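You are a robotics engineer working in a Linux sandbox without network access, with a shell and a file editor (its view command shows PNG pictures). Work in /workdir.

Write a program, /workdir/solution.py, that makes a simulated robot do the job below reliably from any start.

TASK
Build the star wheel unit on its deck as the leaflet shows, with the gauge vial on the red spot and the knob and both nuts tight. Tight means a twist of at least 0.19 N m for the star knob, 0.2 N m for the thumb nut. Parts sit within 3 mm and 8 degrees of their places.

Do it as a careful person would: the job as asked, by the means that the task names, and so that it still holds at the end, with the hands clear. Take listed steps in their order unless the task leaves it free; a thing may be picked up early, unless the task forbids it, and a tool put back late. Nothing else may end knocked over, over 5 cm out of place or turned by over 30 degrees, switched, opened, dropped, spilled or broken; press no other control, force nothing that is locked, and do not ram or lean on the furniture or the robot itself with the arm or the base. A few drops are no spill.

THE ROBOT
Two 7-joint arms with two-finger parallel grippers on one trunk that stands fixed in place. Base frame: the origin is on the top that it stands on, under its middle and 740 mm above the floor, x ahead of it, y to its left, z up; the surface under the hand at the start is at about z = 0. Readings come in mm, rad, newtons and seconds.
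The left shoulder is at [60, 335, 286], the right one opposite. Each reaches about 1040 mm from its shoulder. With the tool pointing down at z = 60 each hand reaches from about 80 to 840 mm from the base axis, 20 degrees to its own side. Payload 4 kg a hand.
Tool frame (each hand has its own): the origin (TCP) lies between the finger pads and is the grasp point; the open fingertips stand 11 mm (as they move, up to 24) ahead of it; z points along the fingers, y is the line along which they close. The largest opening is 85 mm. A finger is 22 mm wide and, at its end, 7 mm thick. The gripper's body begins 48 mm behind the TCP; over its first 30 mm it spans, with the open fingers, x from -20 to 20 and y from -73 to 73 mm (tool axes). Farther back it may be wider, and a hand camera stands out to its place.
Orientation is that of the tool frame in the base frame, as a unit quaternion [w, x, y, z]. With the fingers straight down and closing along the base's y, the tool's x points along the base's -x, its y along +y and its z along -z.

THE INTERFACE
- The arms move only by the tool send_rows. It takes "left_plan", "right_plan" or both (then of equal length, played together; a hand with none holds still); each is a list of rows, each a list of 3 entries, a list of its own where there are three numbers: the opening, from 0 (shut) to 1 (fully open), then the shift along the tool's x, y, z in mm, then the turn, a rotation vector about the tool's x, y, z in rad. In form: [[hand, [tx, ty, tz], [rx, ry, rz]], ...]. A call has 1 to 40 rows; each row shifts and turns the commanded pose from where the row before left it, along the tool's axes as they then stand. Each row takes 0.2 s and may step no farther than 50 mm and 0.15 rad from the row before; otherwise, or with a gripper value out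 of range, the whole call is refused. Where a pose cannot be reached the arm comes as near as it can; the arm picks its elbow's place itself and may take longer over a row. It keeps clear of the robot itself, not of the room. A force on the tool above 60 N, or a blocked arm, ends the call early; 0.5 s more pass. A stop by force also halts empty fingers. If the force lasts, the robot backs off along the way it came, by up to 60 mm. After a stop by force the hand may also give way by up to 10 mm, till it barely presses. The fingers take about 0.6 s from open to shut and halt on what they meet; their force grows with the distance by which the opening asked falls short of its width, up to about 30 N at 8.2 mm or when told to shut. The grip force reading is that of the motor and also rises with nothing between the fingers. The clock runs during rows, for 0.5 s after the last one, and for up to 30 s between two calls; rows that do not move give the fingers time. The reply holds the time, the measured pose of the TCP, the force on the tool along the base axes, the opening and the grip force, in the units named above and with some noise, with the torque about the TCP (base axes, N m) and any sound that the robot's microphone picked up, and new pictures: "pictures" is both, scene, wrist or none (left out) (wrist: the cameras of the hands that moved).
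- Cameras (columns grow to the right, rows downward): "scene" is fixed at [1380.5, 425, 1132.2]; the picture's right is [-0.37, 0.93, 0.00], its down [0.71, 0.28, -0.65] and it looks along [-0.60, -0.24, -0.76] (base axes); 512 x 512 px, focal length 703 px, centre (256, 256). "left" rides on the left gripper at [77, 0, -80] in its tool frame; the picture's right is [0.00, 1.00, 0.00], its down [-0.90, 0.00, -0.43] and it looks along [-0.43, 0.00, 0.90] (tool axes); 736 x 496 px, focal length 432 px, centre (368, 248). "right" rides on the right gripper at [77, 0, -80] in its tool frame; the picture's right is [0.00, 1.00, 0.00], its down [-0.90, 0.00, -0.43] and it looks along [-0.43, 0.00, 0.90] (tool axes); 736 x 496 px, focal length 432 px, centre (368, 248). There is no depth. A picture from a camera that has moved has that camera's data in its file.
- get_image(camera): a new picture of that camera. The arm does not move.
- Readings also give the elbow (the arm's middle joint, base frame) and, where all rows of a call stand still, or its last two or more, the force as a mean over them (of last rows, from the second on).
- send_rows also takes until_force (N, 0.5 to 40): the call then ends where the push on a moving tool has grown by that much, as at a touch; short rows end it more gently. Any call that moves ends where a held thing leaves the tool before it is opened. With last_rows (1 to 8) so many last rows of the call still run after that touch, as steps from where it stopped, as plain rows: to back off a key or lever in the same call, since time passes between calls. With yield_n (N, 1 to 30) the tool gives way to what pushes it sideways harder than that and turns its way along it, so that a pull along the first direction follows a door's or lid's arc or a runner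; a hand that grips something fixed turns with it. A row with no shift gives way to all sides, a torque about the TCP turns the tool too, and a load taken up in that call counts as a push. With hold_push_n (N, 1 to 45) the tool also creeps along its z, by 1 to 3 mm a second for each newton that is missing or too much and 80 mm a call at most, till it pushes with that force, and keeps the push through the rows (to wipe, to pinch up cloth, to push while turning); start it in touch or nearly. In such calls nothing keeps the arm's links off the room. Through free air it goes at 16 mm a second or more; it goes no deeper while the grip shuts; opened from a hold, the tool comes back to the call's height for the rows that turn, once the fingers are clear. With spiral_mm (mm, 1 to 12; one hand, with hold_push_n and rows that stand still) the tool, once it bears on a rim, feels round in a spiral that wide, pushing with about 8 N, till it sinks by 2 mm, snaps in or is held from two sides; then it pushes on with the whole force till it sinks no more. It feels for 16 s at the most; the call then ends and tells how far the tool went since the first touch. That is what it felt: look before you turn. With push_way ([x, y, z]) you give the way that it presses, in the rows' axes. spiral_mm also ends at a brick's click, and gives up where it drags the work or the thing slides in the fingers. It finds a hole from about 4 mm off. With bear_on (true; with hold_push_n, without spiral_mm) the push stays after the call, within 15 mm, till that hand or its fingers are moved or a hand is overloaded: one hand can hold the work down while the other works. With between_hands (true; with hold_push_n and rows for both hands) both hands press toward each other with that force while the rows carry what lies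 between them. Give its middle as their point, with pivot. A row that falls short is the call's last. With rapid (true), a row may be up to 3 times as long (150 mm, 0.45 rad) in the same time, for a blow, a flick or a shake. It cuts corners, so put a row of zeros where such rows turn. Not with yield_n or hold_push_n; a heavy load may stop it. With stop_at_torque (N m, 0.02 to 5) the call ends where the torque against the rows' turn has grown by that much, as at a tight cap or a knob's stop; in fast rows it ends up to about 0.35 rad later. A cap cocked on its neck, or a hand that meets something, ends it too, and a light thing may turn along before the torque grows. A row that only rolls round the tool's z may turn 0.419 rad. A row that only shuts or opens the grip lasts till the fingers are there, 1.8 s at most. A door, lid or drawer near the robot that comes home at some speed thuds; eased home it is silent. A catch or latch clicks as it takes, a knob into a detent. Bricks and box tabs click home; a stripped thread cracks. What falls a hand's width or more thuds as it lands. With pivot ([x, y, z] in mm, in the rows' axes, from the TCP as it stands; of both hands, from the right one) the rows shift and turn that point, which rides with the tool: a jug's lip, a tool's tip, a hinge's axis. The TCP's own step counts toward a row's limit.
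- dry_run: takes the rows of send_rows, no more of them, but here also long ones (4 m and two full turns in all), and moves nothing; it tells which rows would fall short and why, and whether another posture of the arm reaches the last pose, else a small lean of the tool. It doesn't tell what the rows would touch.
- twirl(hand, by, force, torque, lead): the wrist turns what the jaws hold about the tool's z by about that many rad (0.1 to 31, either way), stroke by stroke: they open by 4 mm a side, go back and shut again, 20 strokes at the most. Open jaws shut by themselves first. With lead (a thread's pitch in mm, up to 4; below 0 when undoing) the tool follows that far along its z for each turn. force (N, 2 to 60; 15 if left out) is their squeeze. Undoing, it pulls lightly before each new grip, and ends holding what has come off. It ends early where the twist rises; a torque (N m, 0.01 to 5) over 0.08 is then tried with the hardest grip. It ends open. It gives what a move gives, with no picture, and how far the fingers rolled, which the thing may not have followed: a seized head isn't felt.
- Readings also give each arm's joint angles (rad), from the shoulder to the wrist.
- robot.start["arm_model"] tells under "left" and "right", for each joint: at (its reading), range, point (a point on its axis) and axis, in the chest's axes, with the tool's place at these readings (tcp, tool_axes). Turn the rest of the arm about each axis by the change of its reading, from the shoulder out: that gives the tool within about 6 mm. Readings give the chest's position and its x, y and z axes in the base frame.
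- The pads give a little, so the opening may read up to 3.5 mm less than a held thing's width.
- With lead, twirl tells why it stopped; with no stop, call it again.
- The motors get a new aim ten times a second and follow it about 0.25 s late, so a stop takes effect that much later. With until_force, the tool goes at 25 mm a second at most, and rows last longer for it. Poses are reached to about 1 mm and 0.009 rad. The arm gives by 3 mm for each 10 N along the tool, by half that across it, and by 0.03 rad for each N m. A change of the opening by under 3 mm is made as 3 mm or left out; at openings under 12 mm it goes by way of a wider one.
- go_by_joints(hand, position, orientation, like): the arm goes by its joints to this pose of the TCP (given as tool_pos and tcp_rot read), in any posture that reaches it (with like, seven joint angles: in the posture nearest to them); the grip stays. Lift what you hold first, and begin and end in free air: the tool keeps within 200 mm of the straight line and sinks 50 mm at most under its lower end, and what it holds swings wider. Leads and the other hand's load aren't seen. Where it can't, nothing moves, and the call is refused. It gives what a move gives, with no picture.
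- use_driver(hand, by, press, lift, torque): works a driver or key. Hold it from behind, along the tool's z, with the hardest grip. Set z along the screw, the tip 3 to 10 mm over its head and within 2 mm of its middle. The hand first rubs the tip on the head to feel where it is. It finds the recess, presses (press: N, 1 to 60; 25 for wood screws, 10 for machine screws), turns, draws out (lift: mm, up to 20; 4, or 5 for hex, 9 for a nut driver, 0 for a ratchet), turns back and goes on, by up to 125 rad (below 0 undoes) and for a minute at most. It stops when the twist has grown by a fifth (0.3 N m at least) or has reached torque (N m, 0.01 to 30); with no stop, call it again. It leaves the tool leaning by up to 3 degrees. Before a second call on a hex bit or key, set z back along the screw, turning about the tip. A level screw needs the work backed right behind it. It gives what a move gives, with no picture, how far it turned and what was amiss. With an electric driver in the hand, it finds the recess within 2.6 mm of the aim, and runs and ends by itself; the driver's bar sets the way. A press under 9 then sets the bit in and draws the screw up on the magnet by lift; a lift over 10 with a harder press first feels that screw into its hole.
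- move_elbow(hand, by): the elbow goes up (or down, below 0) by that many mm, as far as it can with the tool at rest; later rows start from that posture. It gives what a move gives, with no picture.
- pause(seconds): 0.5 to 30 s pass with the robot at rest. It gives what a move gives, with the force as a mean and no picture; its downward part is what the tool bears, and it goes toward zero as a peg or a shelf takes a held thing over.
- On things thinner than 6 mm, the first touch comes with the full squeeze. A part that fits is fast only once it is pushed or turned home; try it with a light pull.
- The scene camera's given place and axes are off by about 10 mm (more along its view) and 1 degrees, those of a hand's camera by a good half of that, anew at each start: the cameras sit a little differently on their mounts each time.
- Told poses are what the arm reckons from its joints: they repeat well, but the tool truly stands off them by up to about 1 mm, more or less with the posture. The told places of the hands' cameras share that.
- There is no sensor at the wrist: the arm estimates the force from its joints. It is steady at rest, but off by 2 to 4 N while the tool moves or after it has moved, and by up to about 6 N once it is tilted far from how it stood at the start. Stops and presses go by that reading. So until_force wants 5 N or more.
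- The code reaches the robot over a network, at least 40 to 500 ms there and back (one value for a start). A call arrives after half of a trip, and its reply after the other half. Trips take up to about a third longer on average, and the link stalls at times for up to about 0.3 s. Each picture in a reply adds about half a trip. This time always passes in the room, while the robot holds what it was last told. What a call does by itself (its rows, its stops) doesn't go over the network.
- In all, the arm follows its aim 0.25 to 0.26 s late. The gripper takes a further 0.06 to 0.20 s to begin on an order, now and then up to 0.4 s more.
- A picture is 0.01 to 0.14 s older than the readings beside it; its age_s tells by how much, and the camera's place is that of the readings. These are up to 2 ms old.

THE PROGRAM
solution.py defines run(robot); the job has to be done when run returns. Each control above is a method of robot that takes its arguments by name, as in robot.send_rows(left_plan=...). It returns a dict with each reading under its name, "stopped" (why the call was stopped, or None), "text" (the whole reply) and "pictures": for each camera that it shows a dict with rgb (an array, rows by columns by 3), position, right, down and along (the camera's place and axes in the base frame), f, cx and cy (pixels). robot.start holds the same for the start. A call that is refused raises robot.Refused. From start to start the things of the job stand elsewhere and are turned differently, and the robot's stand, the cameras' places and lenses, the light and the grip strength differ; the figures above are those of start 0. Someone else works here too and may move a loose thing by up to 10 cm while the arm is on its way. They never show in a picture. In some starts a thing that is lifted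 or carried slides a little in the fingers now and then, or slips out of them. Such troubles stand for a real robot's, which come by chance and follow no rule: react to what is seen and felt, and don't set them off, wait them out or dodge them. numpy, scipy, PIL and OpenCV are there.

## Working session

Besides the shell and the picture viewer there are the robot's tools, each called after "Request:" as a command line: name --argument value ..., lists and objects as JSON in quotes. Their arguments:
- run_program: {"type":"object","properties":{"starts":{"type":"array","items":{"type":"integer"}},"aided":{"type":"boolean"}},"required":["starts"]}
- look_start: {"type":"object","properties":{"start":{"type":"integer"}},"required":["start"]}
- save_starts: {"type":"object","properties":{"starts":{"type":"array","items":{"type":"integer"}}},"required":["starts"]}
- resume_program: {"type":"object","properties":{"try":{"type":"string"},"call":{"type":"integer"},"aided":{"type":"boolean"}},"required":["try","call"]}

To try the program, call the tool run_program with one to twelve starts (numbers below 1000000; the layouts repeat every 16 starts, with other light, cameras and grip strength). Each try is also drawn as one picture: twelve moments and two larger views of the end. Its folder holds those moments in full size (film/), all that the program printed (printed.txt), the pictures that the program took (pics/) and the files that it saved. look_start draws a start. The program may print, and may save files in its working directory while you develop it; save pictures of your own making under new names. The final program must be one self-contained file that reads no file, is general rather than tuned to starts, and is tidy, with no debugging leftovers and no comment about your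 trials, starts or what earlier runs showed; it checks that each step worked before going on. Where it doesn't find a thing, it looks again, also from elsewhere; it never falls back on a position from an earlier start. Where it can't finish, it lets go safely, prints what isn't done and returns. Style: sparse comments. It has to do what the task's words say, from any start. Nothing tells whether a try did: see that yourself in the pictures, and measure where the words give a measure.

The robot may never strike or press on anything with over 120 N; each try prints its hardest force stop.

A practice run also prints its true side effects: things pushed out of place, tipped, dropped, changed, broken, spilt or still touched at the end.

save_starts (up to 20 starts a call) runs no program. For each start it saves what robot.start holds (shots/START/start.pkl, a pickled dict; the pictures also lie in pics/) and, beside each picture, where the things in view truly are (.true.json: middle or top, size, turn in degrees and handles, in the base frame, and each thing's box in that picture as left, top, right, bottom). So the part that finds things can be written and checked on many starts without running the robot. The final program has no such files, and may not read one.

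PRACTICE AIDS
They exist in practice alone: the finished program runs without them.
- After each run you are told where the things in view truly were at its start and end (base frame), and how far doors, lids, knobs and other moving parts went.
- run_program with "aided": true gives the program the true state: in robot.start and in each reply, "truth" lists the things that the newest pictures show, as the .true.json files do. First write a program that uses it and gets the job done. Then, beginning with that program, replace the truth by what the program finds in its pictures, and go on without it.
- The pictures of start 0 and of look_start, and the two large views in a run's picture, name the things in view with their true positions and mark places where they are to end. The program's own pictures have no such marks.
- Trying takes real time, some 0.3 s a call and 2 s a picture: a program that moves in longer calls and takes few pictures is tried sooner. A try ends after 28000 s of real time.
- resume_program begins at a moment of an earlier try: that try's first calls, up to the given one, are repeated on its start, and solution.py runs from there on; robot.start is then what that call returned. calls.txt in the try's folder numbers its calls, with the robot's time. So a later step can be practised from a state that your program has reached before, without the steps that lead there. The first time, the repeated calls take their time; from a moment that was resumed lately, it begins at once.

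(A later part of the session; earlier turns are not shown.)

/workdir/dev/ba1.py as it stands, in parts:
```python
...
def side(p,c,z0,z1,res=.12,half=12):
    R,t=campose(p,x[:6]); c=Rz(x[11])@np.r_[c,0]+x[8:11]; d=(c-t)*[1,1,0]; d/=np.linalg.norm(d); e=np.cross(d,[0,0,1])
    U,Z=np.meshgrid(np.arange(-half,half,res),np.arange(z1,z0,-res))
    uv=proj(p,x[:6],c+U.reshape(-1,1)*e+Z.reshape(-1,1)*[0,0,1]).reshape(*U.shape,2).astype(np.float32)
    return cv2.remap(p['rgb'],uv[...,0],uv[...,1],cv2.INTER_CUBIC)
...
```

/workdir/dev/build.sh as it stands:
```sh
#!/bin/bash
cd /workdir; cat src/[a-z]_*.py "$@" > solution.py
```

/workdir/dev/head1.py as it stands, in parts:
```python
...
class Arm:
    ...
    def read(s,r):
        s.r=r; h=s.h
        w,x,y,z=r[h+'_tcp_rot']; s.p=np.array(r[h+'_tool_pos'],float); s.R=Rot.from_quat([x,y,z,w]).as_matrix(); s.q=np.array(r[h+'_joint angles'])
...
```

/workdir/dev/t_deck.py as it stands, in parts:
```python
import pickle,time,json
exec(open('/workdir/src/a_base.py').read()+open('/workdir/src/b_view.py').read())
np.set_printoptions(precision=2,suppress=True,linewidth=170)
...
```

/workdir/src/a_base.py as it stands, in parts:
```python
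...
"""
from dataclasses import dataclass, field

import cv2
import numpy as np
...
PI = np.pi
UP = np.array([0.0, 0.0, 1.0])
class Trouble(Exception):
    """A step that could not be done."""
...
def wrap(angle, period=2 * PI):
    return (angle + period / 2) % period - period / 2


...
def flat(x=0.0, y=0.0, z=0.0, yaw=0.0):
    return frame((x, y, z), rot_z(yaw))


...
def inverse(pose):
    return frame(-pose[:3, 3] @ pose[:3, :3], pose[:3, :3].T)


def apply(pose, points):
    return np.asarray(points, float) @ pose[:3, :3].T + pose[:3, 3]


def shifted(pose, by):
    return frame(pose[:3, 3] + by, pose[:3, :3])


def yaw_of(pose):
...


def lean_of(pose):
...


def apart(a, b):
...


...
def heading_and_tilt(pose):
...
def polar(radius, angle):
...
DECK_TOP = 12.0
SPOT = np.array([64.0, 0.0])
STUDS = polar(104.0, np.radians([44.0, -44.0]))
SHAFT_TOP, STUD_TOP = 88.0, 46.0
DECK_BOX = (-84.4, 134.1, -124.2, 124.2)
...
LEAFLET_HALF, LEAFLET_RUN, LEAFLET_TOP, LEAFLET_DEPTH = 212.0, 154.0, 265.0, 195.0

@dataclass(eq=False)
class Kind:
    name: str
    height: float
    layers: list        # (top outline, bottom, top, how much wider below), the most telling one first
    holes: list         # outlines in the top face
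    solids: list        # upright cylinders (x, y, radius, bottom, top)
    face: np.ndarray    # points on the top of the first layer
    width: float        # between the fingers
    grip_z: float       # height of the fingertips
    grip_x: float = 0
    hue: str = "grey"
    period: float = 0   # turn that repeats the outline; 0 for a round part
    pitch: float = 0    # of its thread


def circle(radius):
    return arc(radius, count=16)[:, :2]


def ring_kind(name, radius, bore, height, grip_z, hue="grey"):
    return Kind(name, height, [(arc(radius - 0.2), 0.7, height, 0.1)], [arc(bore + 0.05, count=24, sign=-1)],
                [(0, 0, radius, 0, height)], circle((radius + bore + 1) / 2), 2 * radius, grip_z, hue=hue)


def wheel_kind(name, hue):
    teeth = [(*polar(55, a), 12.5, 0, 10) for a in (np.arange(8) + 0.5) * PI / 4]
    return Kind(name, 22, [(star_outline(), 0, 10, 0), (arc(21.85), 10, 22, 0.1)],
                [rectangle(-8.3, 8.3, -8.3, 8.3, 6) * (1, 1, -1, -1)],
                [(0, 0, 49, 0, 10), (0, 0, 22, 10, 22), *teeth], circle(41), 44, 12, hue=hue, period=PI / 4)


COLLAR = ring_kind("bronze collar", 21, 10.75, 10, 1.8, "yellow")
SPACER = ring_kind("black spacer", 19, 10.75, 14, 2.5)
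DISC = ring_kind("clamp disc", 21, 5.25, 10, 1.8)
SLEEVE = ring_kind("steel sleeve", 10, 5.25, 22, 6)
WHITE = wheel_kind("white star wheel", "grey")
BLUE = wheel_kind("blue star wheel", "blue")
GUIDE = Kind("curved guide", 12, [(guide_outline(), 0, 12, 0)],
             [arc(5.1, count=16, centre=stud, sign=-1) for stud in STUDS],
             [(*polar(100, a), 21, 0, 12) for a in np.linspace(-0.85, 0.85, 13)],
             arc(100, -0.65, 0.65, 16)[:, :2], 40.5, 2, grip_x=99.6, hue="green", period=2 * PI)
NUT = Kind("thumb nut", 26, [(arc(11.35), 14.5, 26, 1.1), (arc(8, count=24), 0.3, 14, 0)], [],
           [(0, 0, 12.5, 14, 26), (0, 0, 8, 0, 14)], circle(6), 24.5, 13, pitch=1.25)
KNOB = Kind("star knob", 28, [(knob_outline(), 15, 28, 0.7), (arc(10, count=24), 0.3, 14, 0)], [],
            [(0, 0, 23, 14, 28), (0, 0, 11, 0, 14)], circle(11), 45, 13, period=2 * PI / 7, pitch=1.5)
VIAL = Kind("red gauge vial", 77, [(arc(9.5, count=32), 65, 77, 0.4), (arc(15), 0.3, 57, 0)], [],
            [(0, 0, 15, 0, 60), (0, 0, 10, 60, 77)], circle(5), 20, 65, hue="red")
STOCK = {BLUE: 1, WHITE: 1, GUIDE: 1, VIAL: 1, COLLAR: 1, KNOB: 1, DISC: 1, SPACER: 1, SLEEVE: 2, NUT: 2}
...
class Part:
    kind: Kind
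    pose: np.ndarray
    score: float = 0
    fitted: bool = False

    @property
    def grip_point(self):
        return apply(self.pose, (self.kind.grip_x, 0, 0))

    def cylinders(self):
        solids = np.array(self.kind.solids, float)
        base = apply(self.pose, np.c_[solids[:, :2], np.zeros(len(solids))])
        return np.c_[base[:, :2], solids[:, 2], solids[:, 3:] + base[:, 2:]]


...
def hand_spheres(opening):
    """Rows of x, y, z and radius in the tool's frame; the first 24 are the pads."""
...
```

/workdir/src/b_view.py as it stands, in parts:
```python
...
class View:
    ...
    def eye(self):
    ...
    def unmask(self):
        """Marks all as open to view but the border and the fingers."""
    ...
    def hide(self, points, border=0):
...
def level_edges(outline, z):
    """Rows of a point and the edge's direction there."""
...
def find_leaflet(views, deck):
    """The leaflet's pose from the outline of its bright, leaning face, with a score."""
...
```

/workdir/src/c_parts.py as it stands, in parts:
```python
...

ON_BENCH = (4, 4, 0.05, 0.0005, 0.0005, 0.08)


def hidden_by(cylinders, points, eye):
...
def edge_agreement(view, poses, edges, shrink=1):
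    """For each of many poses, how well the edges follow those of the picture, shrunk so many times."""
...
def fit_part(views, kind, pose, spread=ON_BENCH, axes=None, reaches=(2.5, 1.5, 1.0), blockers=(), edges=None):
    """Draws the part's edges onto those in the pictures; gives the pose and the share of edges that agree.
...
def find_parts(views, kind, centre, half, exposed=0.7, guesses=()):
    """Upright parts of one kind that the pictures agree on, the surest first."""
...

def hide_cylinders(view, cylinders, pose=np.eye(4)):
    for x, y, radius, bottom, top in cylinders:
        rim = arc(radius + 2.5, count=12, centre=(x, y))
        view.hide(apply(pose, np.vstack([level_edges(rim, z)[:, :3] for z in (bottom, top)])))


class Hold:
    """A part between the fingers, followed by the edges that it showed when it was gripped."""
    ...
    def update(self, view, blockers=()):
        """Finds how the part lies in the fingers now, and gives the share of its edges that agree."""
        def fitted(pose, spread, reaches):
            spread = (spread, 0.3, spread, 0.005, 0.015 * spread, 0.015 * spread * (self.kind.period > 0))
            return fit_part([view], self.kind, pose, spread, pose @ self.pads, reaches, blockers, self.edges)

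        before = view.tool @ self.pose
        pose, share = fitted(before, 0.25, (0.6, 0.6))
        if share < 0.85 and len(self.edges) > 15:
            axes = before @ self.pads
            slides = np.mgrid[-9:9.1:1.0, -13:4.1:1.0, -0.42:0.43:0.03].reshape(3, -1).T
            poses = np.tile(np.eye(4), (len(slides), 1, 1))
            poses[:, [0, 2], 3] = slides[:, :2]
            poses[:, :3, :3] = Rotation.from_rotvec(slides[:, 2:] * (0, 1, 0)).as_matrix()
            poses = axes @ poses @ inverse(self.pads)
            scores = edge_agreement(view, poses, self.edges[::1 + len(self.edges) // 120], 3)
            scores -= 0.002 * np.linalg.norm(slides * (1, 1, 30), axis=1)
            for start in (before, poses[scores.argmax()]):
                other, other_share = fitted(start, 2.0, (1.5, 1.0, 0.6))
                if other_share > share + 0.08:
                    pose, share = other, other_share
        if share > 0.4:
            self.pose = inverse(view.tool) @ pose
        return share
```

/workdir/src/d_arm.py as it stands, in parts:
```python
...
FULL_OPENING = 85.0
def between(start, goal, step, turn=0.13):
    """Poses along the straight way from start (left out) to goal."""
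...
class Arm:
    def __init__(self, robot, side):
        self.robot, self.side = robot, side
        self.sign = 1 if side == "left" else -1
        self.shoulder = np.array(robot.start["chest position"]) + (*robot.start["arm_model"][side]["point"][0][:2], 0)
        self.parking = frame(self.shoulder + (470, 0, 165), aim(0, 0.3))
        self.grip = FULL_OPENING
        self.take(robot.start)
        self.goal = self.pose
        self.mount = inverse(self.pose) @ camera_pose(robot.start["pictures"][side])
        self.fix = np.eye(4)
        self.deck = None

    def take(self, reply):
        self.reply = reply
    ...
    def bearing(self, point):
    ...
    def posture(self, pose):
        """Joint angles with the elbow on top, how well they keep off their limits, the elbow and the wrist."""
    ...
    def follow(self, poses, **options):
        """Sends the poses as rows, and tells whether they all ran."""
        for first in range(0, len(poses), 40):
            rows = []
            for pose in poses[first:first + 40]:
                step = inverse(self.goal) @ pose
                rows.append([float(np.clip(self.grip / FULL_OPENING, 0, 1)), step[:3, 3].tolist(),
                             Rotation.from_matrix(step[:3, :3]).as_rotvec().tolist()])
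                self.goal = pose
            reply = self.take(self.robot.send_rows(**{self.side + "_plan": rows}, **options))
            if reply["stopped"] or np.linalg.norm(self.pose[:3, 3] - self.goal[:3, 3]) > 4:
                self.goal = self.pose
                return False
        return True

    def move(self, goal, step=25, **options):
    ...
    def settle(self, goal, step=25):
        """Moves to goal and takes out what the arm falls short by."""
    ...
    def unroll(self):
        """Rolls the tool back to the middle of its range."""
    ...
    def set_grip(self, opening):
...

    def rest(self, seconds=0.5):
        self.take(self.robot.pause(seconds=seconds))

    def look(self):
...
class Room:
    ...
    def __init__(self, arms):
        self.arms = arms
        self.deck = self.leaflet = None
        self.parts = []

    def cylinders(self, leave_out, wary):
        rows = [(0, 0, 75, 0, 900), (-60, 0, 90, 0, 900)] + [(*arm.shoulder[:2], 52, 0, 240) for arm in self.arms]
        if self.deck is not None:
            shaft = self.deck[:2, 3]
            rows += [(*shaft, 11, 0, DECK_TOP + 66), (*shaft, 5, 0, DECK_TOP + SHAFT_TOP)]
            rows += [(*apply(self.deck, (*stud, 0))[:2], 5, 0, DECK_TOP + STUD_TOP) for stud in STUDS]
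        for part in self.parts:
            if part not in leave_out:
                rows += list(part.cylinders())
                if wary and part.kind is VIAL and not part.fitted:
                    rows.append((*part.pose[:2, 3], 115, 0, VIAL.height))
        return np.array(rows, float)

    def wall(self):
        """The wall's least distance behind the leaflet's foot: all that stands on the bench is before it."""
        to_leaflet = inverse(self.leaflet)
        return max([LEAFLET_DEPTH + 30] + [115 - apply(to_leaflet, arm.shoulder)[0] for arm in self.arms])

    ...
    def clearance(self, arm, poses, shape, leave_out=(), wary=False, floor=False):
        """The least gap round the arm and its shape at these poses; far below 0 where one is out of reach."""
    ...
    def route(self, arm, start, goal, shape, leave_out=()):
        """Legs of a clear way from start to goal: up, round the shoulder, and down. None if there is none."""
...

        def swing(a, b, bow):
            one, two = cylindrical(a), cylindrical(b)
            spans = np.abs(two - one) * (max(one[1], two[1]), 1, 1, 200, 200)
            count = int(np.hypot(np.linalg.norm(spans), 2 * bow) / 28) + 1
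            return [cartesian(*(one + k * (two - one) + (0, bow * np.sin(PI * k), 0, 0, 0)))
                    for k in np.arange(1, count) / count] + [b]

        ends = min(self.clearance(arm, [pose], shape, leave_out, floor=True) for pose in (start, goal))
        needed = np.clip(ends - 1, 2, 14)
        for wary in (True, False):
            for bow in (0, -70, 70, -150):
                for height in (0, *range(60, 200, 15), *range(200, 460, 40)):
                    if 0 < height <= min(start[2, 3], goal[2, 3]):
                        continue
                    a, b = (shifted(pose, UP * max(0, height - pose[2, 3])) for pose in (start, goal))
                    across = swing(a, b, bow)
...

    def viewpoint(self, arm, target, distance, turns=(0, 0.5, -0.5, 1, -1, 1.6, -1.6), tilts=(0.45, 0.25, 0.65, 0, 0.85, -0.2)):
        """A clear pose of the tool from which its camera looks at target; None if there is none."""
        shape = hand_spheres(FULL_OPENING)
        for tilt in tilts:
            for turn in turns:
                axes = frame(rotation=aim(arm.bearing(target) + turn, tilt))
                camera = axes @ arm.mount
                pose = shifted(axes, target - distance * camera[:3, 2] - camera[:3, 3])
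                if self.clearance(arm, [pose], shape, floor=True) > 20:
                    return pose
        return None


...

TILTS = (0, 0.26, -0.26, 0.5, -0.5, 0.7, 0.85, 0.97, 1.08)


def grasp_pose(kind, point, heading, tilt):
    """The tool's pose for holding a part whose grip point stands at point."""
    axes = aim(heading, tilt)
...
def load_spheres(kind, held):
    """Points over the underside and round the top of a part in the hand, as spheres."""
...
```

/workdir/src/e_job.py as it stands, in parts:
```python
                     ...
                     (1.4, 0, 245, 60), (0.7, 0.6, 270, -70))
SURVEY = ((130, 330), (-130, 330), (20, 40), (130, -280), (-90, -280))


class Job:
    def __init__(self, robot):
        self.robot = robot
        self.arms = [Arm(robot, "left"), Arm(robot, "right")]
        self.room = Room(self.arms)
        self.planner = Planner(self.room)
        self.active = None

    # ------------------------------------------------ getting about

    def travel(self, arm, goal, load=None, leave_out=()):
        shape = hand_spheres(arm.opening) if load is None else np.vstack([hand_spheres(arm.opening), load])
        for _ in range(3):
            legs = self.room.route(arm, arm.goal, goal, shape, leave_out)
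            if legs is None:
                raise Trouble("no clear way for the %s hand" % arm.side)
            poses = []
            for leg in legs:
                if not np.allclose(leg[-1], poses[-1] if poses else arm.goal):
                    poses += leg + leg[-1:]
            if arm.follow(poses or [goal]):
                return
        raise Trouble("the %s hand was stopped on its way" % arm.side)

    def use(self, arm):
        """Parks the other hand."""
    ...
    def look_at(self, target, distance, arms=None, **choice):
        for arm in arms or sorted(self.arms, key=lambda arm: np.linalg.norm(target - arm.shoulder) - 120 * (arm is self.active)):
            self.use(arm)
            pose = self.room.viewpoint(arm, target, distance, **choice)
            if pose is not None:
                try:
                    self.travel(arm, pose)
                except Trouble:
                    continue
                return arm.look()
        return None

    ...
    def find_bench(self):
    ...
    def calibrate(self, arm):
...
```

View /tmp/m.png

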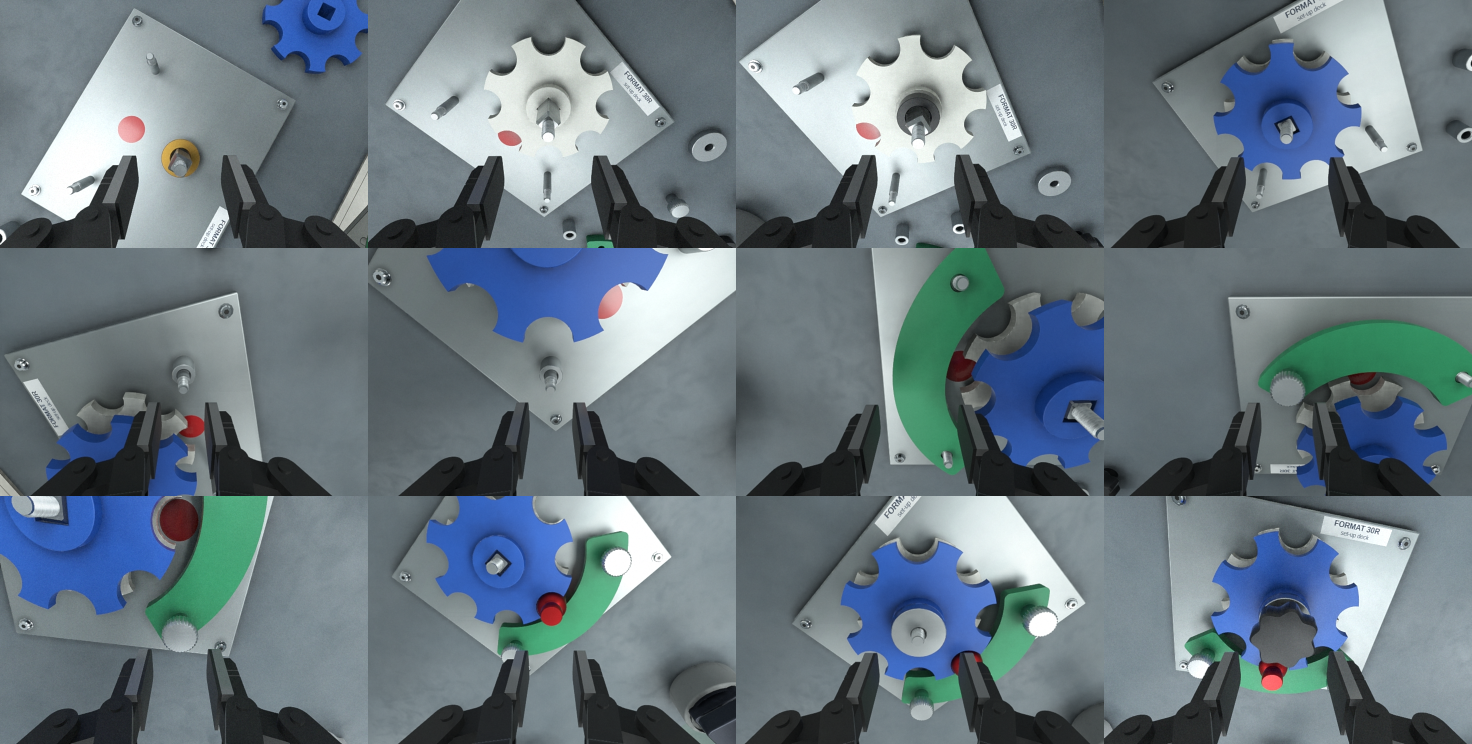

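```bash
cd /workdir; cp -r src /tmp/src_bak1; python3 - <<'EOF'
import re
p='/workdir/src/a_base.py'; s=open(p).read()
s=s.replace('''    pitch: float = 0    # of its thread
''','''    pitch: float = 0    # of its thread
    sure: float = 0.7   # score from which a sighting is believed
''')
s=s.replace('''def ring_kind(name, radius, bore, height, grip_z, hue="grey"):''','''def ring_kind(name, radius, bore, height, grip_z, **more):''')
s=s.replace('''2 * radius, grip_z, hue=hue)''','''2 * radius, grip_z, **more)''')
s=s.replace('''COLLAR = ring_kind("bronze collar", 21, 10.75, 10, 1.8, "yellow")
SPACER = ring_kind("black spacer", 19, 10.75, 14, 2.5)''','''COLLAR = ring_kind("bronze collar", 21, 10.75, 10, 1.8, hue="yellow")
SPACER = ring_kind("black spacer", 19, 10.75, 14, 2.5, sure=0.6)''')
s=s.replace('''SLEEVE = ring_kind("steel sleeve", 10, 5.25, 22, 6)''','''SLEEVE = ring_kind("steel sleeve", 10, 5.25, 22, 6, sure=0.8)''')
s=s.replace('''period=2 * PI / 7, pitch=1.5)''','''period=2 * PI / 7, pitch=1.5, sure=0.64)''')
s=s.replace('''    fitted: bool = False
''','''    fitted: bool = False
    lost: bool = False
''')
s=s.replace('''    def cylinders(self):
        solids''','''    def lose(self, near, how):
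        """Marks the part to be looked for round that place, and gives the trouble to raise."""
        self.pose = flat(*near[:2]) @ flat(-self.kind.grip_x)
        self.fitted, self.lost = False, True
        return Trouble("the %s %s" % (self.kind.name, how))

    def cylinders(self):
        solids''')
open(p,'w').write(s)

p='/workdir/src/c_parts.py'; s=open(p).read()
s=s.replace('''        if share > 0.4:
            self.pose = inverse(view.tool) @ pose''','''        if share > 0.6:
            self.pose = inverse(view.tool) @ pose''')
open(p,'w').write(s)

p='/workdir/src/d_arm.py'; s=open(p).read()
s=s.replace('''        self.deck = None

    def take''','''        self.deck = self.hold = None

    def take''')
s=s.replace('''            if reply["stopped"] or np.linalg.norm(self.pose[:3, 3] - self.goal[:3, 3]) > 4:
                self.goal = self.pose
                return False
''','''            arrived = not reply["stopped"] and np.linalg.norm(self.pose[:3, 3] - self.goal[:3, 3]) < 4.5
            if not arrived:
                self.goal = self.pose
            if self.hold and self.opening < self.hold.kind.width - 6:
                part, self.hold = self.hold.part, None
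                raise part.lose(self.pose[:3, 3], "slipped out of the fingers")
            if not arrived:
                return False
''')
s=s.replace('''    def rest(self, seconds=0.5):
        self.take(self.robot.pause(seconds=seconds))
''','''    def twirl(self, by, force, torque, lead):
        """Turns what stands between the fingers, and tells whether the twist rose to that torque."""
        reply = self.take(self.robot.twirl(hand=self.side, by=by, force=force, torque=torque, lead=lead))
        self.goal, self.grip = self.pose, self.opening
        return "twist" in (reply["stopped"] or "")

    def shape(self):
        """Spheres round the hand and what it holds."""
        if self.hold:
            return np.vstack([hand_spheres(self.opening), load_spheres(self.hold.kind, self.hold.pose)])
        return np.vstack([hand_spheres(self.opening), hand_spheres(self.grip)])
''')
a=s.index('        ends = min(self.clearance'); b=s.index('    def viewpoint')
s=s[:a]+'''        ends = min(4, *(self.clearance(arm, [pose], shape, leave_out) - 1 for pose in (start, goal)))
        best, best_gap = None, 1.5
        for wary in (True, False):
            for bow in (0, -70, 70, -150):
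                for height in (0, *range(60, 200, 15), *range(200, 460, 40)):
                    if 0 < height <= min(start[2, 3], goal[2, 3]):
                        continue
                    a, b = (shifted(pose, UP * max(0, height - pose[2, 3])) for pose in (start, goal))
                    legs = [between(start, a, 30), swing(a, b, bow), between(b, goal, 25)]
                    gap = self.clearance(arm, legs[1], shape, leave_out, wary, floor=True)
                    if gap > best_gap and self.clearance(arm, legs[0] + legs[2], shape, leave_out) >= ends:
                        best, best_gap = legs, gap + 0.5
                        if gap >= 14:
                            return legs
        return best

'''+s[b:]
a=s.index('@dataclass\nclass Seat')
s=s[:a]+'''@dataclass(eq=False)
class Seat:
    """A place for a part, in the deck's frame, and the height from which it is lowered there."""
    kind: Kind
    pose: np.ndarray
    entry: float
    on_bench: bool = False

    @property
    def rise(self):
        return self.entry - self.pose[2, 3]


def seats_in_order():
    def on_shaft(kind, z):
        return [Seat(kind, flat(z=z), SHAFT_TOP)]

    def on_studs(kind, z):
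        return [Seat(kind, flat(*stud, z), STUD_TOP) for stud in STUDS]

    return [on_shaft(COLLAR, 0), on_shaft(WHITE, 10), on_shaft(SPACER, 32), on_shaft(BLUE, 46), on_studs(SLEEVE, 0),
            [Seat(GUIDE, flat(z=22), STUD_TOP)], on_studs(NUT, 34), [Seat(VIAL, flat(*SPOT), 56)],
            on_shaft(DISC, 68), on_shaft(KNOB, 78)]


@dataclass
class Plan:
    arm: Arm
    part: Part
    seat: Seat
    heading: float
    tilt: float
    spare: float            # by how much the opening exceeds the part's width
    cost: float = 0
    target: np.ndarray = None

    def grasp(self):
        """The tool's pose on the part as it now stands."""
        kind, heading = self.part.kind, self.heading
        if kind in SIDES:
            first, step = SIDES[kind]
            heading += wrap(yaw_of(self.part.pose) + first - heading, step)
        return grasp_pose(kind, self.part.grip_point, heading, self.tilt)

    def hover(self):
        return shifted(self.grasp(), UP * (self.part.kind.height - self.part.kind.grip_z + 22))


class Planner:
    """Chooses the hand and the grasp that take a part to a place."""

    def __init__(self, room):
        self.room = room

    def strain(self, arm, poses, opening, part, least, ample):
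        """How unwelcome these poses are, by their gaps and joint limits; infinite if they won't do."""
        slack = min(arm.posture(pose)[1] for pose in poses)
        shape = hand_spheres(opening)
        low = apply(poses[0], shape[:, :3])[:, 2] - shape[:, 3]
        if slack < 0 or low[shape[:, 3] > 8].min() < 9 + least:
            return np.inf
        gap = self.room.clearance(arm, poses, shape, [part])
        if gap < least:
            return np.inf
        return 2 * max(0, 1 - gap / ample) + 3 * max(0, 0.25 - slack) + 0.1 * arm.posture(poses[0])[0][6] ** 2

    def pick_strain(self, plan, least=1.0):
        poses = [plan.grasp(), plan.hover(), shifted(plan.grasp(), UP * LIFT)]
        strain = self.strain(plan.arm, poses, plan.part.kind.width + plan.spare, plan.part, least, 14)
        return strain + max(1.6 * plan.tilt, -3.5 * plan.tilt)

    def place_strain(self, arm, part, held, seat, target, least):
        release = target @ inverse(held)
        poses = [shifted(release, UP * z) for z in (3, 3 + seat.rise / 2, seat.rise + 12)]
        if seat.on_bench:
            load = load_spheres(part.kind, target)
            if self.room.gaps(load, arm, [part]).min() < 22:
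                return np.inf
        elif part.kind.pitch:
            poses += [poses[0] @ flat(yaw=turn) for turn in (-0.8, 0.8)]
        return self.strain(arm, poses, part.kind.width + 7, part, least, 14 if seat.on_bench else 5)

    def placing(self, arm, part, held, seat, least=1.0):
        """The least strain of letting go of a part so held at its seat, and the part's pose there."""
        home = arm.deck @ seat.pose
        if part.kind in KEYED and not seat.on_bench:
            targets = [home @ flat(yaw=turn) for turn in np.arange(0, 6, KEYED[part.kind])]
        else:
            turned = heading_and_tilt(inverse(held))[0]
            targets = [home @ flat(yaw=k * PI / 12 - turned) @ flat(-part.kind.grip_x) for k in range(24)]
        return min(((self.place_strain(arm, part, held, seat, target, least), target) for target in targets),
                   key=lambda item: item[0])

    def grasps(self, arm, part, seat, spare):
        kind = part.kind
        tilts = (0,) if kind.pitch and not seat.on_bench else TILTS[:3] if kind is GUIDE else TILTS
        first, step = SIDES.get(kind, (arm.bearing(part.grip_point) - yaw_of(part.pose), PI / 12))
        plans = [Plan(arm, part, seat, yaw_of(part.pose) + first + turn, tilt, spare)
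                 for tilt in tilts for turn in np.arange(0, 6.2, step)]
        for plan in plans:
            plan.cost = self.pick_strain(plan)
        return [plan for plan in plans if np.isfinite(plan.cost)]

    def direct(self, part, seat, spare=16):
        """The best plan that takes the part straight to the seat, or None."""
        best, known = None, {}
        for plan in sorted((plan for arm in self.room.arms for plan in self.grasps(arm, part, seat, spare)),
                           key=lambda plan: plan.cost):
            if best and plan.cost >= best.cost:
                break
            held = inverse(plan.grasp()) @ part.pose
            key = plan.arm, plan.tilt, plan.heading if part.kind.period else 0
            if key not in known:
                known[key] = self.placing(plan.arm, part, held, seat)
            strain, plan.target = known[key]
            plan.cost += strain
            if plan.cost < (best.cost if best else np.inf):
                best = plan
        return best

    def free_seats(self, kind):
        """Places on the bench within the ground that the parts took up, the freest and nearest to the deck first."""
        room = self.room
        places = np.mgrid[-300:301:40, -440:441:40].reshape(2, -1).T.astype(float)
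        points = apply(room.deck, np.c_[places, np.full(len(places), -DECK_TOP)])
        inside = np.array([cv2.pointPolygonTest(room.ground, point[:2], True) > 0 for point in points])
        gaps = room.gaps(np.c_[points, np.full(len(points), kind.solids[0][2])], None)
        merit = np.minimum(gaps, 70) - 0.1 * np.hypot(*places.T)
        return [Seat(kind, flat(*places[i], -DECK_TOP), 15 - DECK_TOP, on_bench=True)
                for i in np.argsort(-merit) if inside[i] and gaps[i] > 25]

    def relay(self, part, seat, spare):
        """A plan that puts the part down where a hand can take it on to its seat, or None."""
        for stop in self.free_seats(part.kind)[:12]:
            plan = self.direct(part, stop, spare)
            if plan and self.direct(Part(part.kind, plan.target), seat):
                return plan
        return None

    def choose(self, seats):
        """The plan for the first of these seats, with the part that suits it best."""
        parts = [part for part in self.room.parts if part.kind is seats[0].kind and not part.fitted]
        options = [[(part, self.direct(part, seat)) for part, seat in zip(order, seats)] for order in permutations(parts)]
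        part, plan = min(options, key=lambda option: sum(plan.cost if plan else 20 for _, plan in option))[0]
        seat = seats[0]
        plan = plan or self.direct(part, seat, 8) or self.relay(part, seat, 16) or self.relay(part, seat, 8)
        if plan is None:
            raise Trouble("no hand can take the %s to its place" % part.kind.name)
        return plan
'''
s=s.replace('''TILTS = (0, 0.26, -0.26, 0.5, -0.5, 0.7, 0.85, 0.97, 1.08)
''','''TILTS = (0, 0.26, -0.26, 0.5, -0.5, 0.7, 0.85, 0.97, 1.08)
SIDES = {GUIDE: (PI / 2, PI), KNOB: (0, PI / 7)}        # first heading that suits the outline, and the step to the next
KEYED = {GUIDE: 2 * PI, WHITE: PI / 2, BLUE: PI / 2}    # turn between the ways in which the part fits
LIFT = 40.0
''')
s=s.replace('''        self.deck = self.leaflet = None
''','''        self.deck = self.leaflet = self.ground = None
''')
open(p,'w').write(s)
p='/workdir/src/a_base.py'; s=open(p).read()
s=s.replace('from dataclasses import dataclass, field\n','from dataclasses import dataclass\nfrom itertools import permutations\n')
open(p,'w').write(s)
EOF
python3 - <<'EOF'
p='/workdir/src/e_job.py'; s=open(p).read()
s=s.replace('''SURVEY = ((130, 330), (-130, 330), (20, 40), (130, -280), (-90, -280))
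''','''# Places to look at, in the deck's frame: a first round, and a second for what is missing or in doubt.
SURVEYS = (((130, 330), (-130, 330), (20, 40), (190, -40), (130, -280), (-90, -280)),
           ((-220, -300), (0, -400), (220, -380), (230, -150), (230, 170), (220, 400), (0, 300), (-220, 220), (-170, 0)))
# Shifts and turns by which a part feels for its way in.
FEELING = [(0, 0, 0)] + [(*polar(radius, angle), turn) for radius, turn, first in ((1.0, 0, 0), (1.8, 0.02, 0.8), (2.6, -0.02, 0))
                         for angle in first + np.array([0, 1, 0.5, 1.5]) * PI]
RUN_DOWN_TORQUE, FINAL_TORQUE = 0.3, 0.5
''')
a=s.index('    def travel'); b=s.index('    def use')
s=s[:a]+'''    def travel(self, arm, goal):
        held = [arm.hold.part] if arm.hold else []
        for _ in range(3):
            legs = self.room.route(arm, arm.goal, goal, arm.shape(), held)
            if legs is None:
                arm.move(shifted(arm.goal, UP * np.clip(300 - arm.goal[2, 3], 0, 50)), 10, until_force=10)
                continue
            poses = []
            for leg in legs:
                if not np.allclose(leg[-1], poses[-1] if poses else arm.goal):
                    poses += leg + leg[-1:]
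            if arm.follow(poses or [goal]):
                return
        raise Trouble("the %s hand found no clear way" % arm.side)

'''+s[b:]
s=s.replace('''        self.active = None
''','''        self.active = None
        self.done = {}
''',1)
s=s.replace('''            self.use(arm)
            pose = self.room.viewpoint(arm, target, distance, **choice)
            if pose is not None:
                try:
''','''            pose = self.room.viewpoint(arm, target, distance, **choice)
            if pose is not None:
                self.use(arm)
                arm.grip = FULL_OPENING
                try:
''')
s=s.rstrip('\n')+'''

    # ------------------------------------------------ finding the parts

    def mask(self, view, leave_out=(), deck=True):
        """Hides what is known to be something else."""
        room = self.room
        view.unmask()
        if deck:
            view.hide(apply(room.deck, [(x, y, z) for x in DECK_BOX[:2] for y in DECK_BOX[2:] for z in (0, -DECK_TOP)]))
        view.hide(apply(room.leaflet, [(x, y, z) for x, z in ((0, 0), (-LEAFLET_RUN, LEAFLET_TOP), (-LEAFLET_DEPTH, 0))
                                       for y in (-LEAFLET_HALF, LEAFLET_HALF)]))
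        hide_cylinders(view, room.posts())
        for part in room.parts:
            if part not in leave_out and not part.lost:
                hide_cylinders(view, part.cylinders())
        return view

    def survey(self, places):
        views = [self.look_at(apply(self.room.deck, (*place, -DECK_TOP)), 450) for place in places]
        return [view for view in views if view is not None]

    def take_stock(self):
        room, views = self.room, []
        for places, leniency in zip(SURVEYS, (0, 0.12)):
            views += self.survey(places)
            leaflet, score = find_leaflet(views, room.deck)
            if score > 0.3:
                room.leaflet = leaflet
            for kind, count in STOCK.items():
                count -= sum(part.kind is kind for part in room.parts)
                if count:
                    found = find_parts([self.mask(view) for view in views], kind, apply(room.deck, (0, 0, -DECK_TOP)), 540)
                    room.parts += [part for part in found[:count] if part.score > kind.sure - leniency]
            if len(room.parts) == sum(STOCK.values()):
                break
        missing = [kind.name for kind, count in STOCK.items() if sum(part.kind is kind for part in room.parts) < count]
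        if missing:
            raise Trouble("not found: " + ", ".join(missing))
        room.ground = cv2.convexHull(np.array([part.grip_point[:2] for part in room.parts], np.float32))

    def seek(self, part):
        """Finds a part again that was moved or has slipped: close by first, then all over the bench."""
        kind, near, views = part.kind, part.grip_point, []

        def spot(centre, half, leniency):
            found = find_parts([self.mask(view) for view in views], kind, centre, half)[:1]
            on_deck = find_parts([self.mask(view, deck=False) for view in views], kind, centre + DECK_TOP * UP, half)
            found += [other for other in on_deck if self.room.over_deck(other.grip_point)][:1]
            best = max(found, key=lambda other: other.score, default=None)
            if best and best.score > kind.sure - leniency:
                part.pose, part.lost = best.pose, False
            return not part.lost

        for turn, leniency in ((0, -0.05), (1.0, 0), (-1.0, 0.05)):
            view = self.look_at(near, 320, turns=(turn, 0.6 * turn, turn + 0.5, turn - 0.5))
            views += [view] if view else []
            if views and spot(near, 150, leniency):
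                return
        for places, leniency in zip(SURVEYS, (0, 0.12)):
            views += self.survey(places)
            if spot(apply(self.room.deck, (0, 0, -DECK_TOP)), 540, leniency):
                return
        raise Trouble("the %s was not found again" % kind.name)

    # ------------------------------------------------ picking and placing

    def close_look(self, arm, part):
        """Measures the part from just above it, and gives how far it stands from where it was thought to be."""
        before = part.grip_point
        found = find_parts([self.mask(arm.look(), [part], deck=False)], part.kind, before, 40, 0.3, [part.pose])
        if not found or found[0].score < part.kind.sure - 0.1:
            raise part.lose(before, "is not where it was")
        part.pose = found[0].pose
        return np.linalg.norm(part.grip_point - before)

    def fetch(self, plan):
        arm, part, kind = plan.arm, plan.part, plan.part.kind
        self.use(arm)
        arm.grip = kind.width + plan.spare
        self.travel(arm, plan.hover())
        for looks in range(5):
            moved = self.close_look(arm, part)
            if moved > 10 or not np.isfinite(self.planner.pick_strain(plan, least=-1)):
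                raise Trouble("the %s has been moved" % kind.name)
            arm.settle(plan.hover())
            if looks and moved < 1.5:
                break
        grasp = plan.grasp()
        arm.move(grasp, 5, until_force=8)
        if arm.pose[2, 3] < grasp[2, 3] + 2:
            arm.settle(grasp)
            arm.set_grip(0)
            if abs(arm.opening - kind.width) < 3.5:
                arm.hold = Hold(arm.look(), part)
                arm.move(shifted(arm.goal, UP * LIFT), 12)
                return
        arm.set_grip(kind.width + plan.spare)
        arm.move(shifted(arm.goal, UP * LIFT), 10)
        raise part.lose(part.grip_point, "was missed")

    def check_hold(self, arm, seat, target):
        """Looks how the part lies in the fingers, and whether it can still go to its seat like that."""
        hold = arm.hold
        if hold.update(arm.look(), self.room.blockers(hold.part)) < 0.35 and not seat.on_bench:
            raise Trouble("the %s can't be made out in the fingers" % hold.kind.name)
        release = target @ inverse(hold.pose)
        if hold.kind.pitch and not seat.on_bench and (apart(release, target) > 1.8 or PI - lean_of(release) > 0.05):
            raise Trouble("the %s is off the wrist's axis" % hold.kind.name)
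        if not np.isfinite(self.planner.place_strain(arm, hold.part, hold.pose, seat, target, -2)):
            raise Trouble("the %s has slid in the fingers" % hold.kind.name)

    def lower(self, arm, seat, target):
        """Lowers the held part till it rests on its seat, or on the start of its thread."""
        hold, height = arm.hold, seat.rise + 4
        allowed = seat.rise + 2 if hold.kind.pitch and not seat.on_bench else 5

        def above(pose, z):
            return shifted(pose, UP * z) @ inverse(hold.pose)

        self.check_hold(arm, seat, target)
        if hold.kind is VIAL and not seat.on_bench:
            # It passes the upper wheel farther out and enters that pocket from the side.
            outside = shifted(target, 10 * arm.deck[:3, 0])
            arm.settle(above(outside, height))
            if arm.move(above(outside, 40), 4, until_force=8):
                height = 40
                arm.move(above(target, height), 2, until_force=8)
        for x, y, turn in FEELING:
            aimed = target @ flat(x, y, 0, turn * (hold.kind in (WHITE, BLUE)))
            arm.settle(above(aimed, height))
            for _ in range(2):
                arm.move(above(aimed, -2.5), 4, until_force=8)
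                reached = arm.pose @ hold.pose
                if reached[2, 3] - target[2, 3] < allowed:
                    return
                aimed = shifted(aimed, (reached - aimed)[:3, 3] * (1, 1, 0))
            if seat.on_bench:
                break
            height = min(reached[2, 3] - target[2, 3], seat.rise) + 4
            arm.move(shifted(arm.goal, UP * 4), 4)
            self.check_hold(arm, seat, target)
        arm.move(shifted(arm.goal, UP * max(0, seat.rise + 14 - height)), 4, until_force=12)
        raise Trouble("the %s did not go down to its place" % hold.kind.name)

    def place(self, arm, seat):
        part, kind = arm.hold.part, arm.hold.kind
        strain, target = self.planner.placing(arm, part, arm.hold.pose, seat, least=-1)
        if not np.isfinite(strain):
            raise Trouble("the %s is held the wrong way for its place" % kind.name)
        if kind is VIAL and not seat.on_bench:
            target[:2, 3] = self.pocket(arm)
        self.travel(arm, shifted(target, UP * (seat.rise + 10)) @ inverse(arm.hold.pose))
        self.lower(arm, seat, target)
        arm.move(arm.pose)
        arm.hold = None
        part.pose, part.fitted = target, not seat.on_bench
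        if kind.pitch and part.fitted:
            self.screw_down(arm, part)
        arm.set_grip(max(arm.grip, kind.width + 7))
        arm.move(shifted(arm.goal, UP * (seat.rise + 25)), 10)
        if part.fitted:
            self.confirm(arm, part)

    def pocket(self, arm):
        """The middle of the lower wheel's pocket over the red spot."""
        wheel = next(part for part in self.room.parts if part.kind is WHITE)
        turn = np.clip(wrap(yaw_of(wheel.pose) - yaw_of(arm.deck), WHITE.period), -0.025, 0.025)
        return apply(arm.deck @ flat(yaw=turn), (SPOT[0] - 0.3, 0, 0))[:2]

    def confirm(self, arm, part):
        """Makes sure by a picture that the part stayed on its seat."""
        view = arm.look()
        for turn in (0.8, -0.8, None):
            if view is not None:
                pose, share = fit_part([view], part.kind, part.pose, ON_SEAT, blockers=self.room.blockers(part))
                if share > 0.45 and abs(pose[2, 3] - part.pose[2, 3]) < 7:
                    part.pose = part.pose @ flat(yaw=yaw_of(inverse(part.pose) @ pose))
                    return
            if turn is not None:
                view = self.look_at(part.grip_point + UP * part.kind.height, 200, turns=(turn, 0.5 * turn), tilts=(0.65, 0.45))
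        raise part.lose(part.grip_point, "is not on its seat")

    def put_aside(self, arm):
        """Sets down what the hand holds on a free part of the bench."""
        hold = arm.hold
        for seat in self.planner.free_seats(hold.kind)[:25]:
            if np.isfinite(self.planner.placing(arm, hold.part, hold.pose, seat)[0]):
                return self.place(arm, seat)
        raise Trouble("there is no room to put the %s down" % hold.kind.name)

    # ------------------------------------------------ threads

    def height_over_seat(self, arm, part):
        """Measures how far a nut or the knob between the open fingers has still to go down."""
        view, kind = arm.look(), part.kind
        turns = np.linspace(0, kind.period, 12 if kind.period else 1, endpoint=False)
        poses = np.array([part.pose @ flat(0, 0, z, turn) for z in np.arange(-2, 15, 0.5) for turn in turns])
        start = poses[edge_agreement(view, poses, level_edges(kind.layers[0][0], kind.height), 2).argmax()]
        pose, share = fit_part([view], kind, start, ON_SEAT, blockers=self.room.blockers(part))
        if share < 0.45:
            arm.move(shifted(arm.goal, UP * LIFT), 10)
            raise part.lose(part.grip_point, "is not on its thread")
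        part.pose = part.pose @ flat(yaw=yaw_of(inverse(part.pose) @ pose))
        return pose[2, 3] - part.pose[2, 3]

    def centre_on(self, arm, part, height):
        heading = heading_and_tilt(arm.pose)[0]
        arm.settle(grasp_pose(part.kind, part.grip_point + UP * (height + 0.5), heading, 0))

    def screw_down(self, arm, part):
        """Runs a nut or the knob down its thread and tightens it."""
        kind, by = part.kind, 7
        for _ in range(8):
            stopped = arm.twirl(by, 20, RUN_DOWN_TORQUE, kind.pitch)
            arm.unroll()
            height = self.height_over_seat(arm, part)
            self.centre_on(arm, part, max(height, 0))
            if height < 3.5 and (stopped or height < 0.5 and by < 31):
                return self.tighten(arm, part)
            by = 31 if height > 0.5 else 12
        raise Trouble("the %s did not run down its thread" % kind.name)

    def tighten(self, arm, part):
        for _ in range(4):
            arm.twirl(1.2, 60, FINAL_TORQUE, part.kind.pitch)
            arm.unroll()
            self.centre_on(arm, part, 0)
            tight = arm.twirl(1.2, 60, RUN_DOWN_TORQUE, part.kind.pitch) and abs(arm.reply["fingers rolled"]) < 0.6
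            arm.unroll()
            self.centre_on(arm, part, 0)
            if tight:
                self.tightened[part] = arm, arm.goal
                return
        raise Trouble("the %s did not get tight" % part.kind.name)

    def retighten(self, part):
        arm, grasp = self.tightened[part]
        self.use(arm)
        arm.grip = part.kind.width + 12
        self.travel(arm, shifted(grasp, UP * 35))
        arm.settle(shifted(grasp, UP * 35))
        if not arm.move(grasp, 5, until_force=8):
            raise Trouble("the fingers did not get round the %s" % part.kind.name)
        self.tighten(arm, part)
        arm.move(shifted(arm.goal, UP * 35), 10)

    # ------------------------------------------------ the whole

    def recover(self):
        if self.active and self.active.hold:
            self.put_aside(self.active)
        for part in self.room.parts:
            if part.lost:
                self.seek(part)

    def fill(self, seats):
        """Puts a part on the first of these seats, trying anew after a trouble."""
        trouble = None
        for _ in range(10):
            try:
                self.recover()
                plan = self.planner.choose(seats)
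                self.fetch(plan)
                self.place(plan.arm, plan.seat)
                if plan.part.fitted:
                    return plan.part
            except Trouble as error:
                trouble = error
                print("Trying again:", error)
        raise trouble

    def build(self):
        self.find_bench()
        for arm in self.arms:
            self.calibrate(arm)
        self.take_stock()
        for seats in seats_in_order():
            parts = [self.fill(seats[i:]) for i in range(len(seats))]
            # The second nut may have eased the first.
            if parts[0].kind is NUT:
                self.retighten(parts[0])
        self.use(None)


def run(robot):
    job = Job(robot)
    job.build()
'''
s=s.replace('self.done = {}','self.tightened = {}')
open(p,'w').write(s)

p='/workdir/src/c_parts.py'; s=open(p).read()
s=s.replace('''ON_BENCH = (4, 4, 0.05, 0.0005, 0.0005, 0.08)
''','''ON_BENCH = (4, 4, 0.05, 0.0005, 0.0005, 0.08)
ON_SEAT = (0.5, 0.5, 2.5, 0.01, 0.01, 0.03)
''')
s=s.replace('''def hide_cylinders(view, cylinders, pose=np.eye(4)):''','''def hide_cylinders(view, cylinders):''')
s=s.replace('''view.hide(apply(pose, np.vstack([level_edges(rim, z)[:, :3] for z in (bottom, top)])))''','''view.hide(np.vstack([level_edges(rim, z)[:, :3] for z in (bottom, top)]))''')
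open(p,'w').write(s)

p='/workdir/src/d_arm.py'; s=open(p).read()
a=s.index('    def cylinders(self, leave_out, wary)'); b=s.index('    def wall')
s=s[:a]+'''    def posts(self):
        """The shaft and the studs, as upright cylinders."""
        if self.deck is None:
            return []
        shaft = self.deck[:2, 3]
        return ([(*shaft, 11, 0, DECK_TOP + 66), (*shaft, 5, 0, DECK_TOP + SHAFT_TOP)] +
                [(*apply(self.deck, (*stud, 0))[:2], 5, 0, DECK_TOP + STUD_TOP) for stud in STUDS])

    def cylinders(self, leave_out, wary=False):
        rows = [(0, 0, 75, 0, 900), (-60, 0, 90, 0, 900)] + [(*arm.shoulder[:2], 52, 0, 240) for arm in self.arms]
        rows += self.posts()
        for part in self.parts:
            if part not in leave_out:
                rows += list(part.cylinders())
                if wary and part.kind is VIAL and not part.fitted:
                    rows.append((*part.pose[:2, 3], 115, 0, VIAL.height))
        return np.array(rows, float)

    def blockers(self, part):
        """What may hide the part from a camera."""
        return self.cylinders([part])[4:] + (0, 0, -1, 1, -1)

    def over_deck(self, point):
        x, y, _ = apply(inverse(self.deck), point)
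        return DECK_BOX[0] < x < DECK_BOX[1] and DECK_BOX[2] < y < DECK_BOX[3]

'''+s[b:]
open(p,'w').write(s)
EOF
cat > dev/x_log.py <<'EOF'


# ======== development overlay: logging only
import pickle, time, traceback
np.set_printoptions(precision=2,suppress=True,linewidth=200)
def run(robot):
    log=open('log.txt','w'); shots=[]; stack=[]; last=[None]; calls=[0]; now=[0.0]
    def L(*a): print('%6.1f #%d'%(now[0],calls[0]),'  '*len(stack),*a,file=log,flush=True)
    class Spy:
        start=robot.start; Refused=robot.Refused
        def __getattr__(self,n):
            f=getattr(robot,n)
            def g(**k):
                r=f(**k); calls[0]+=1; now[0]=r.get('time_s',now[0])
                if r.get('stopped'): L('STOP',n,r['stopped'],{q:v for q,v in k.items() if 'plan' not in q})
                snd=[x for x in r['text'].split('\n') if 'sound' in x or 'hear' in x]
                if snd: L('SOUND',snd)
                if n=='twirl': L('twirl',k['by'],k['torque'],r.get('fingers rolled'),r.get('strokes'))
                if r.get('truth'): last[0]=r['truth']
                return r
            return g
    def truth(kind,at):
        c=[t for t in last[0] or [] if t['name']==kind.name]
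        if not c: return ''
        t=min(c,key=lambda t:np.linalg.norm(np.array(t['centre'])-at)); return 'TRUE %s yaw %s tilt %s'%(t['centre'],t['yaw'],t['tilt'])
    def mid(kind,pose): return apply(pose,(82.5 if kind is GUIDE else 0,0,kind.height/2))
    def show(x):
        if isinstance(x,Arm): return x.side
        if isinstance(x,Part): m=mid(x.kind,x.pose); return '%s %s %.0f %s'%(x.kind.name,m,np.degrees(yaw_of(x.pose)),truth(x.kind,m))
        if isinstance(x,Plan): return '%s %s head %.2f tilt %.2f spare %d cost %.2f%s'%(x.arm.side,x.part.kind.name,wrap(x.heading),x.tilt,x.spare,x.cost,' RELAY' if x.seat.on_bench else '')
        if isinstance(x,Seat): return 'seat%s'%x.pose[:3,3]
        if isinstance(x,(float,np.floating)): return '%.2f'%x
        if isinstance(x,np.ndarray) and x.shape==(4,4): return str(x[:3,3])
        return '' if x is None or isinstance(x,(list,tuple,View)) else str(x)
    def watch(cls,name,after=None,before=False):
        f=getattr(cls,name)
        def g(self,*a,**k):
            if before: L(name+':',*map(show,a))
            stack.append(name)
            try: r=f(self,*a,**k)
            except Trouble as e:
                stack.pop(); L(name,'!!',e); raise
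            stack.pop()
            if after!=0: L(name,*map(show,a),'->',show(r),after(self,*a) if after else '')
            return r
        setattr(cls,name,g)
    def held(job,arm,*a):
        h=arm.hold
        if not h: return ''
        c=inverse(h.first)@h.pose; m=mid(h.kind,arm.pose@h.pose)
        return 'open %.1f f %s change %s %s at %s %s'%(arm.opening,arm.force,c[:3,3],np.degrees(Rotation.from_matrix(c[:3,:3]).as_rotvec()),m,truth(h.kind,m))
    watch(Planner,'choose'); watch(Job,'close_look'); watch(Job,'fetch',lambda j,p:held(j,p.arm)); watch(Job,'check_hold',held); watch(Job,'lower',held)
    watch(Job,'confirm'); watch(Job,'height_over_seat'); watch(Job,'seek',before=True); watch(Job,'put_aside',before=True); watch(Job,'tighten'); watch(Job,'travel',0); watch(Job,'place',0)
    watch(Job,'take_stock',lambda j:' '.join('%s %.2f'%(p.kind.name.split()[-1],p.score) for p in j.room.parts)); watch(Hold,'update')
    for n in EXTRA_WATCH: watch(Job,n,before=True)
    def look(arm):
        p=arm.robot.get_image(camera=arm.side)['pictures'][arm.side]
        shots.append(dict(tag='/'.join(stack),call=calls[0],side=arm.side,pic=dict(p,rgb=cv2.imencode('.png',np.asarray(p['rgb']))[1]),opening=arm.opening,truth=last[0],
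            held=arm.hold and (arm.hold.kind.name,arm.hold.pose),parts=[(q.kind.name,q.pose,q.fitted,q.lost) for q in job.room.parts]))
        return View(p,arm.fix,arm.mount,arm.opening)
    Arm.look=look
    job=Job(Spy()); t0=time.time()
    try: DEV_RUN(job)
    except Exception: L(traceback.format_exc()); print(traceback.format_exc()[-600:])
    finally:
        print('time',now[0],'calls',calls[0],'real %.0f'%(time.time()-t0))
        pickle.dump(dict(shots=shots,arms={a.side:dict(fix=a.fix,mount=a.mount,deck=a.deck) for a in job.arms},leaflet=job.room.leaflet,ground=job.room.ground,start=robot.start),open('data.pkl','wb'))
EXTRA_WATCH=[]
def DEV_RUN(job): job.build()
EOF
dev/build.sh dev/x_log.py; python3 -c "import solution"; df -h /workdir | tail -1; du -sh runs
```

```text
/dev/vda        252G  2.8G   79G   4% /
1.4G	runs
```

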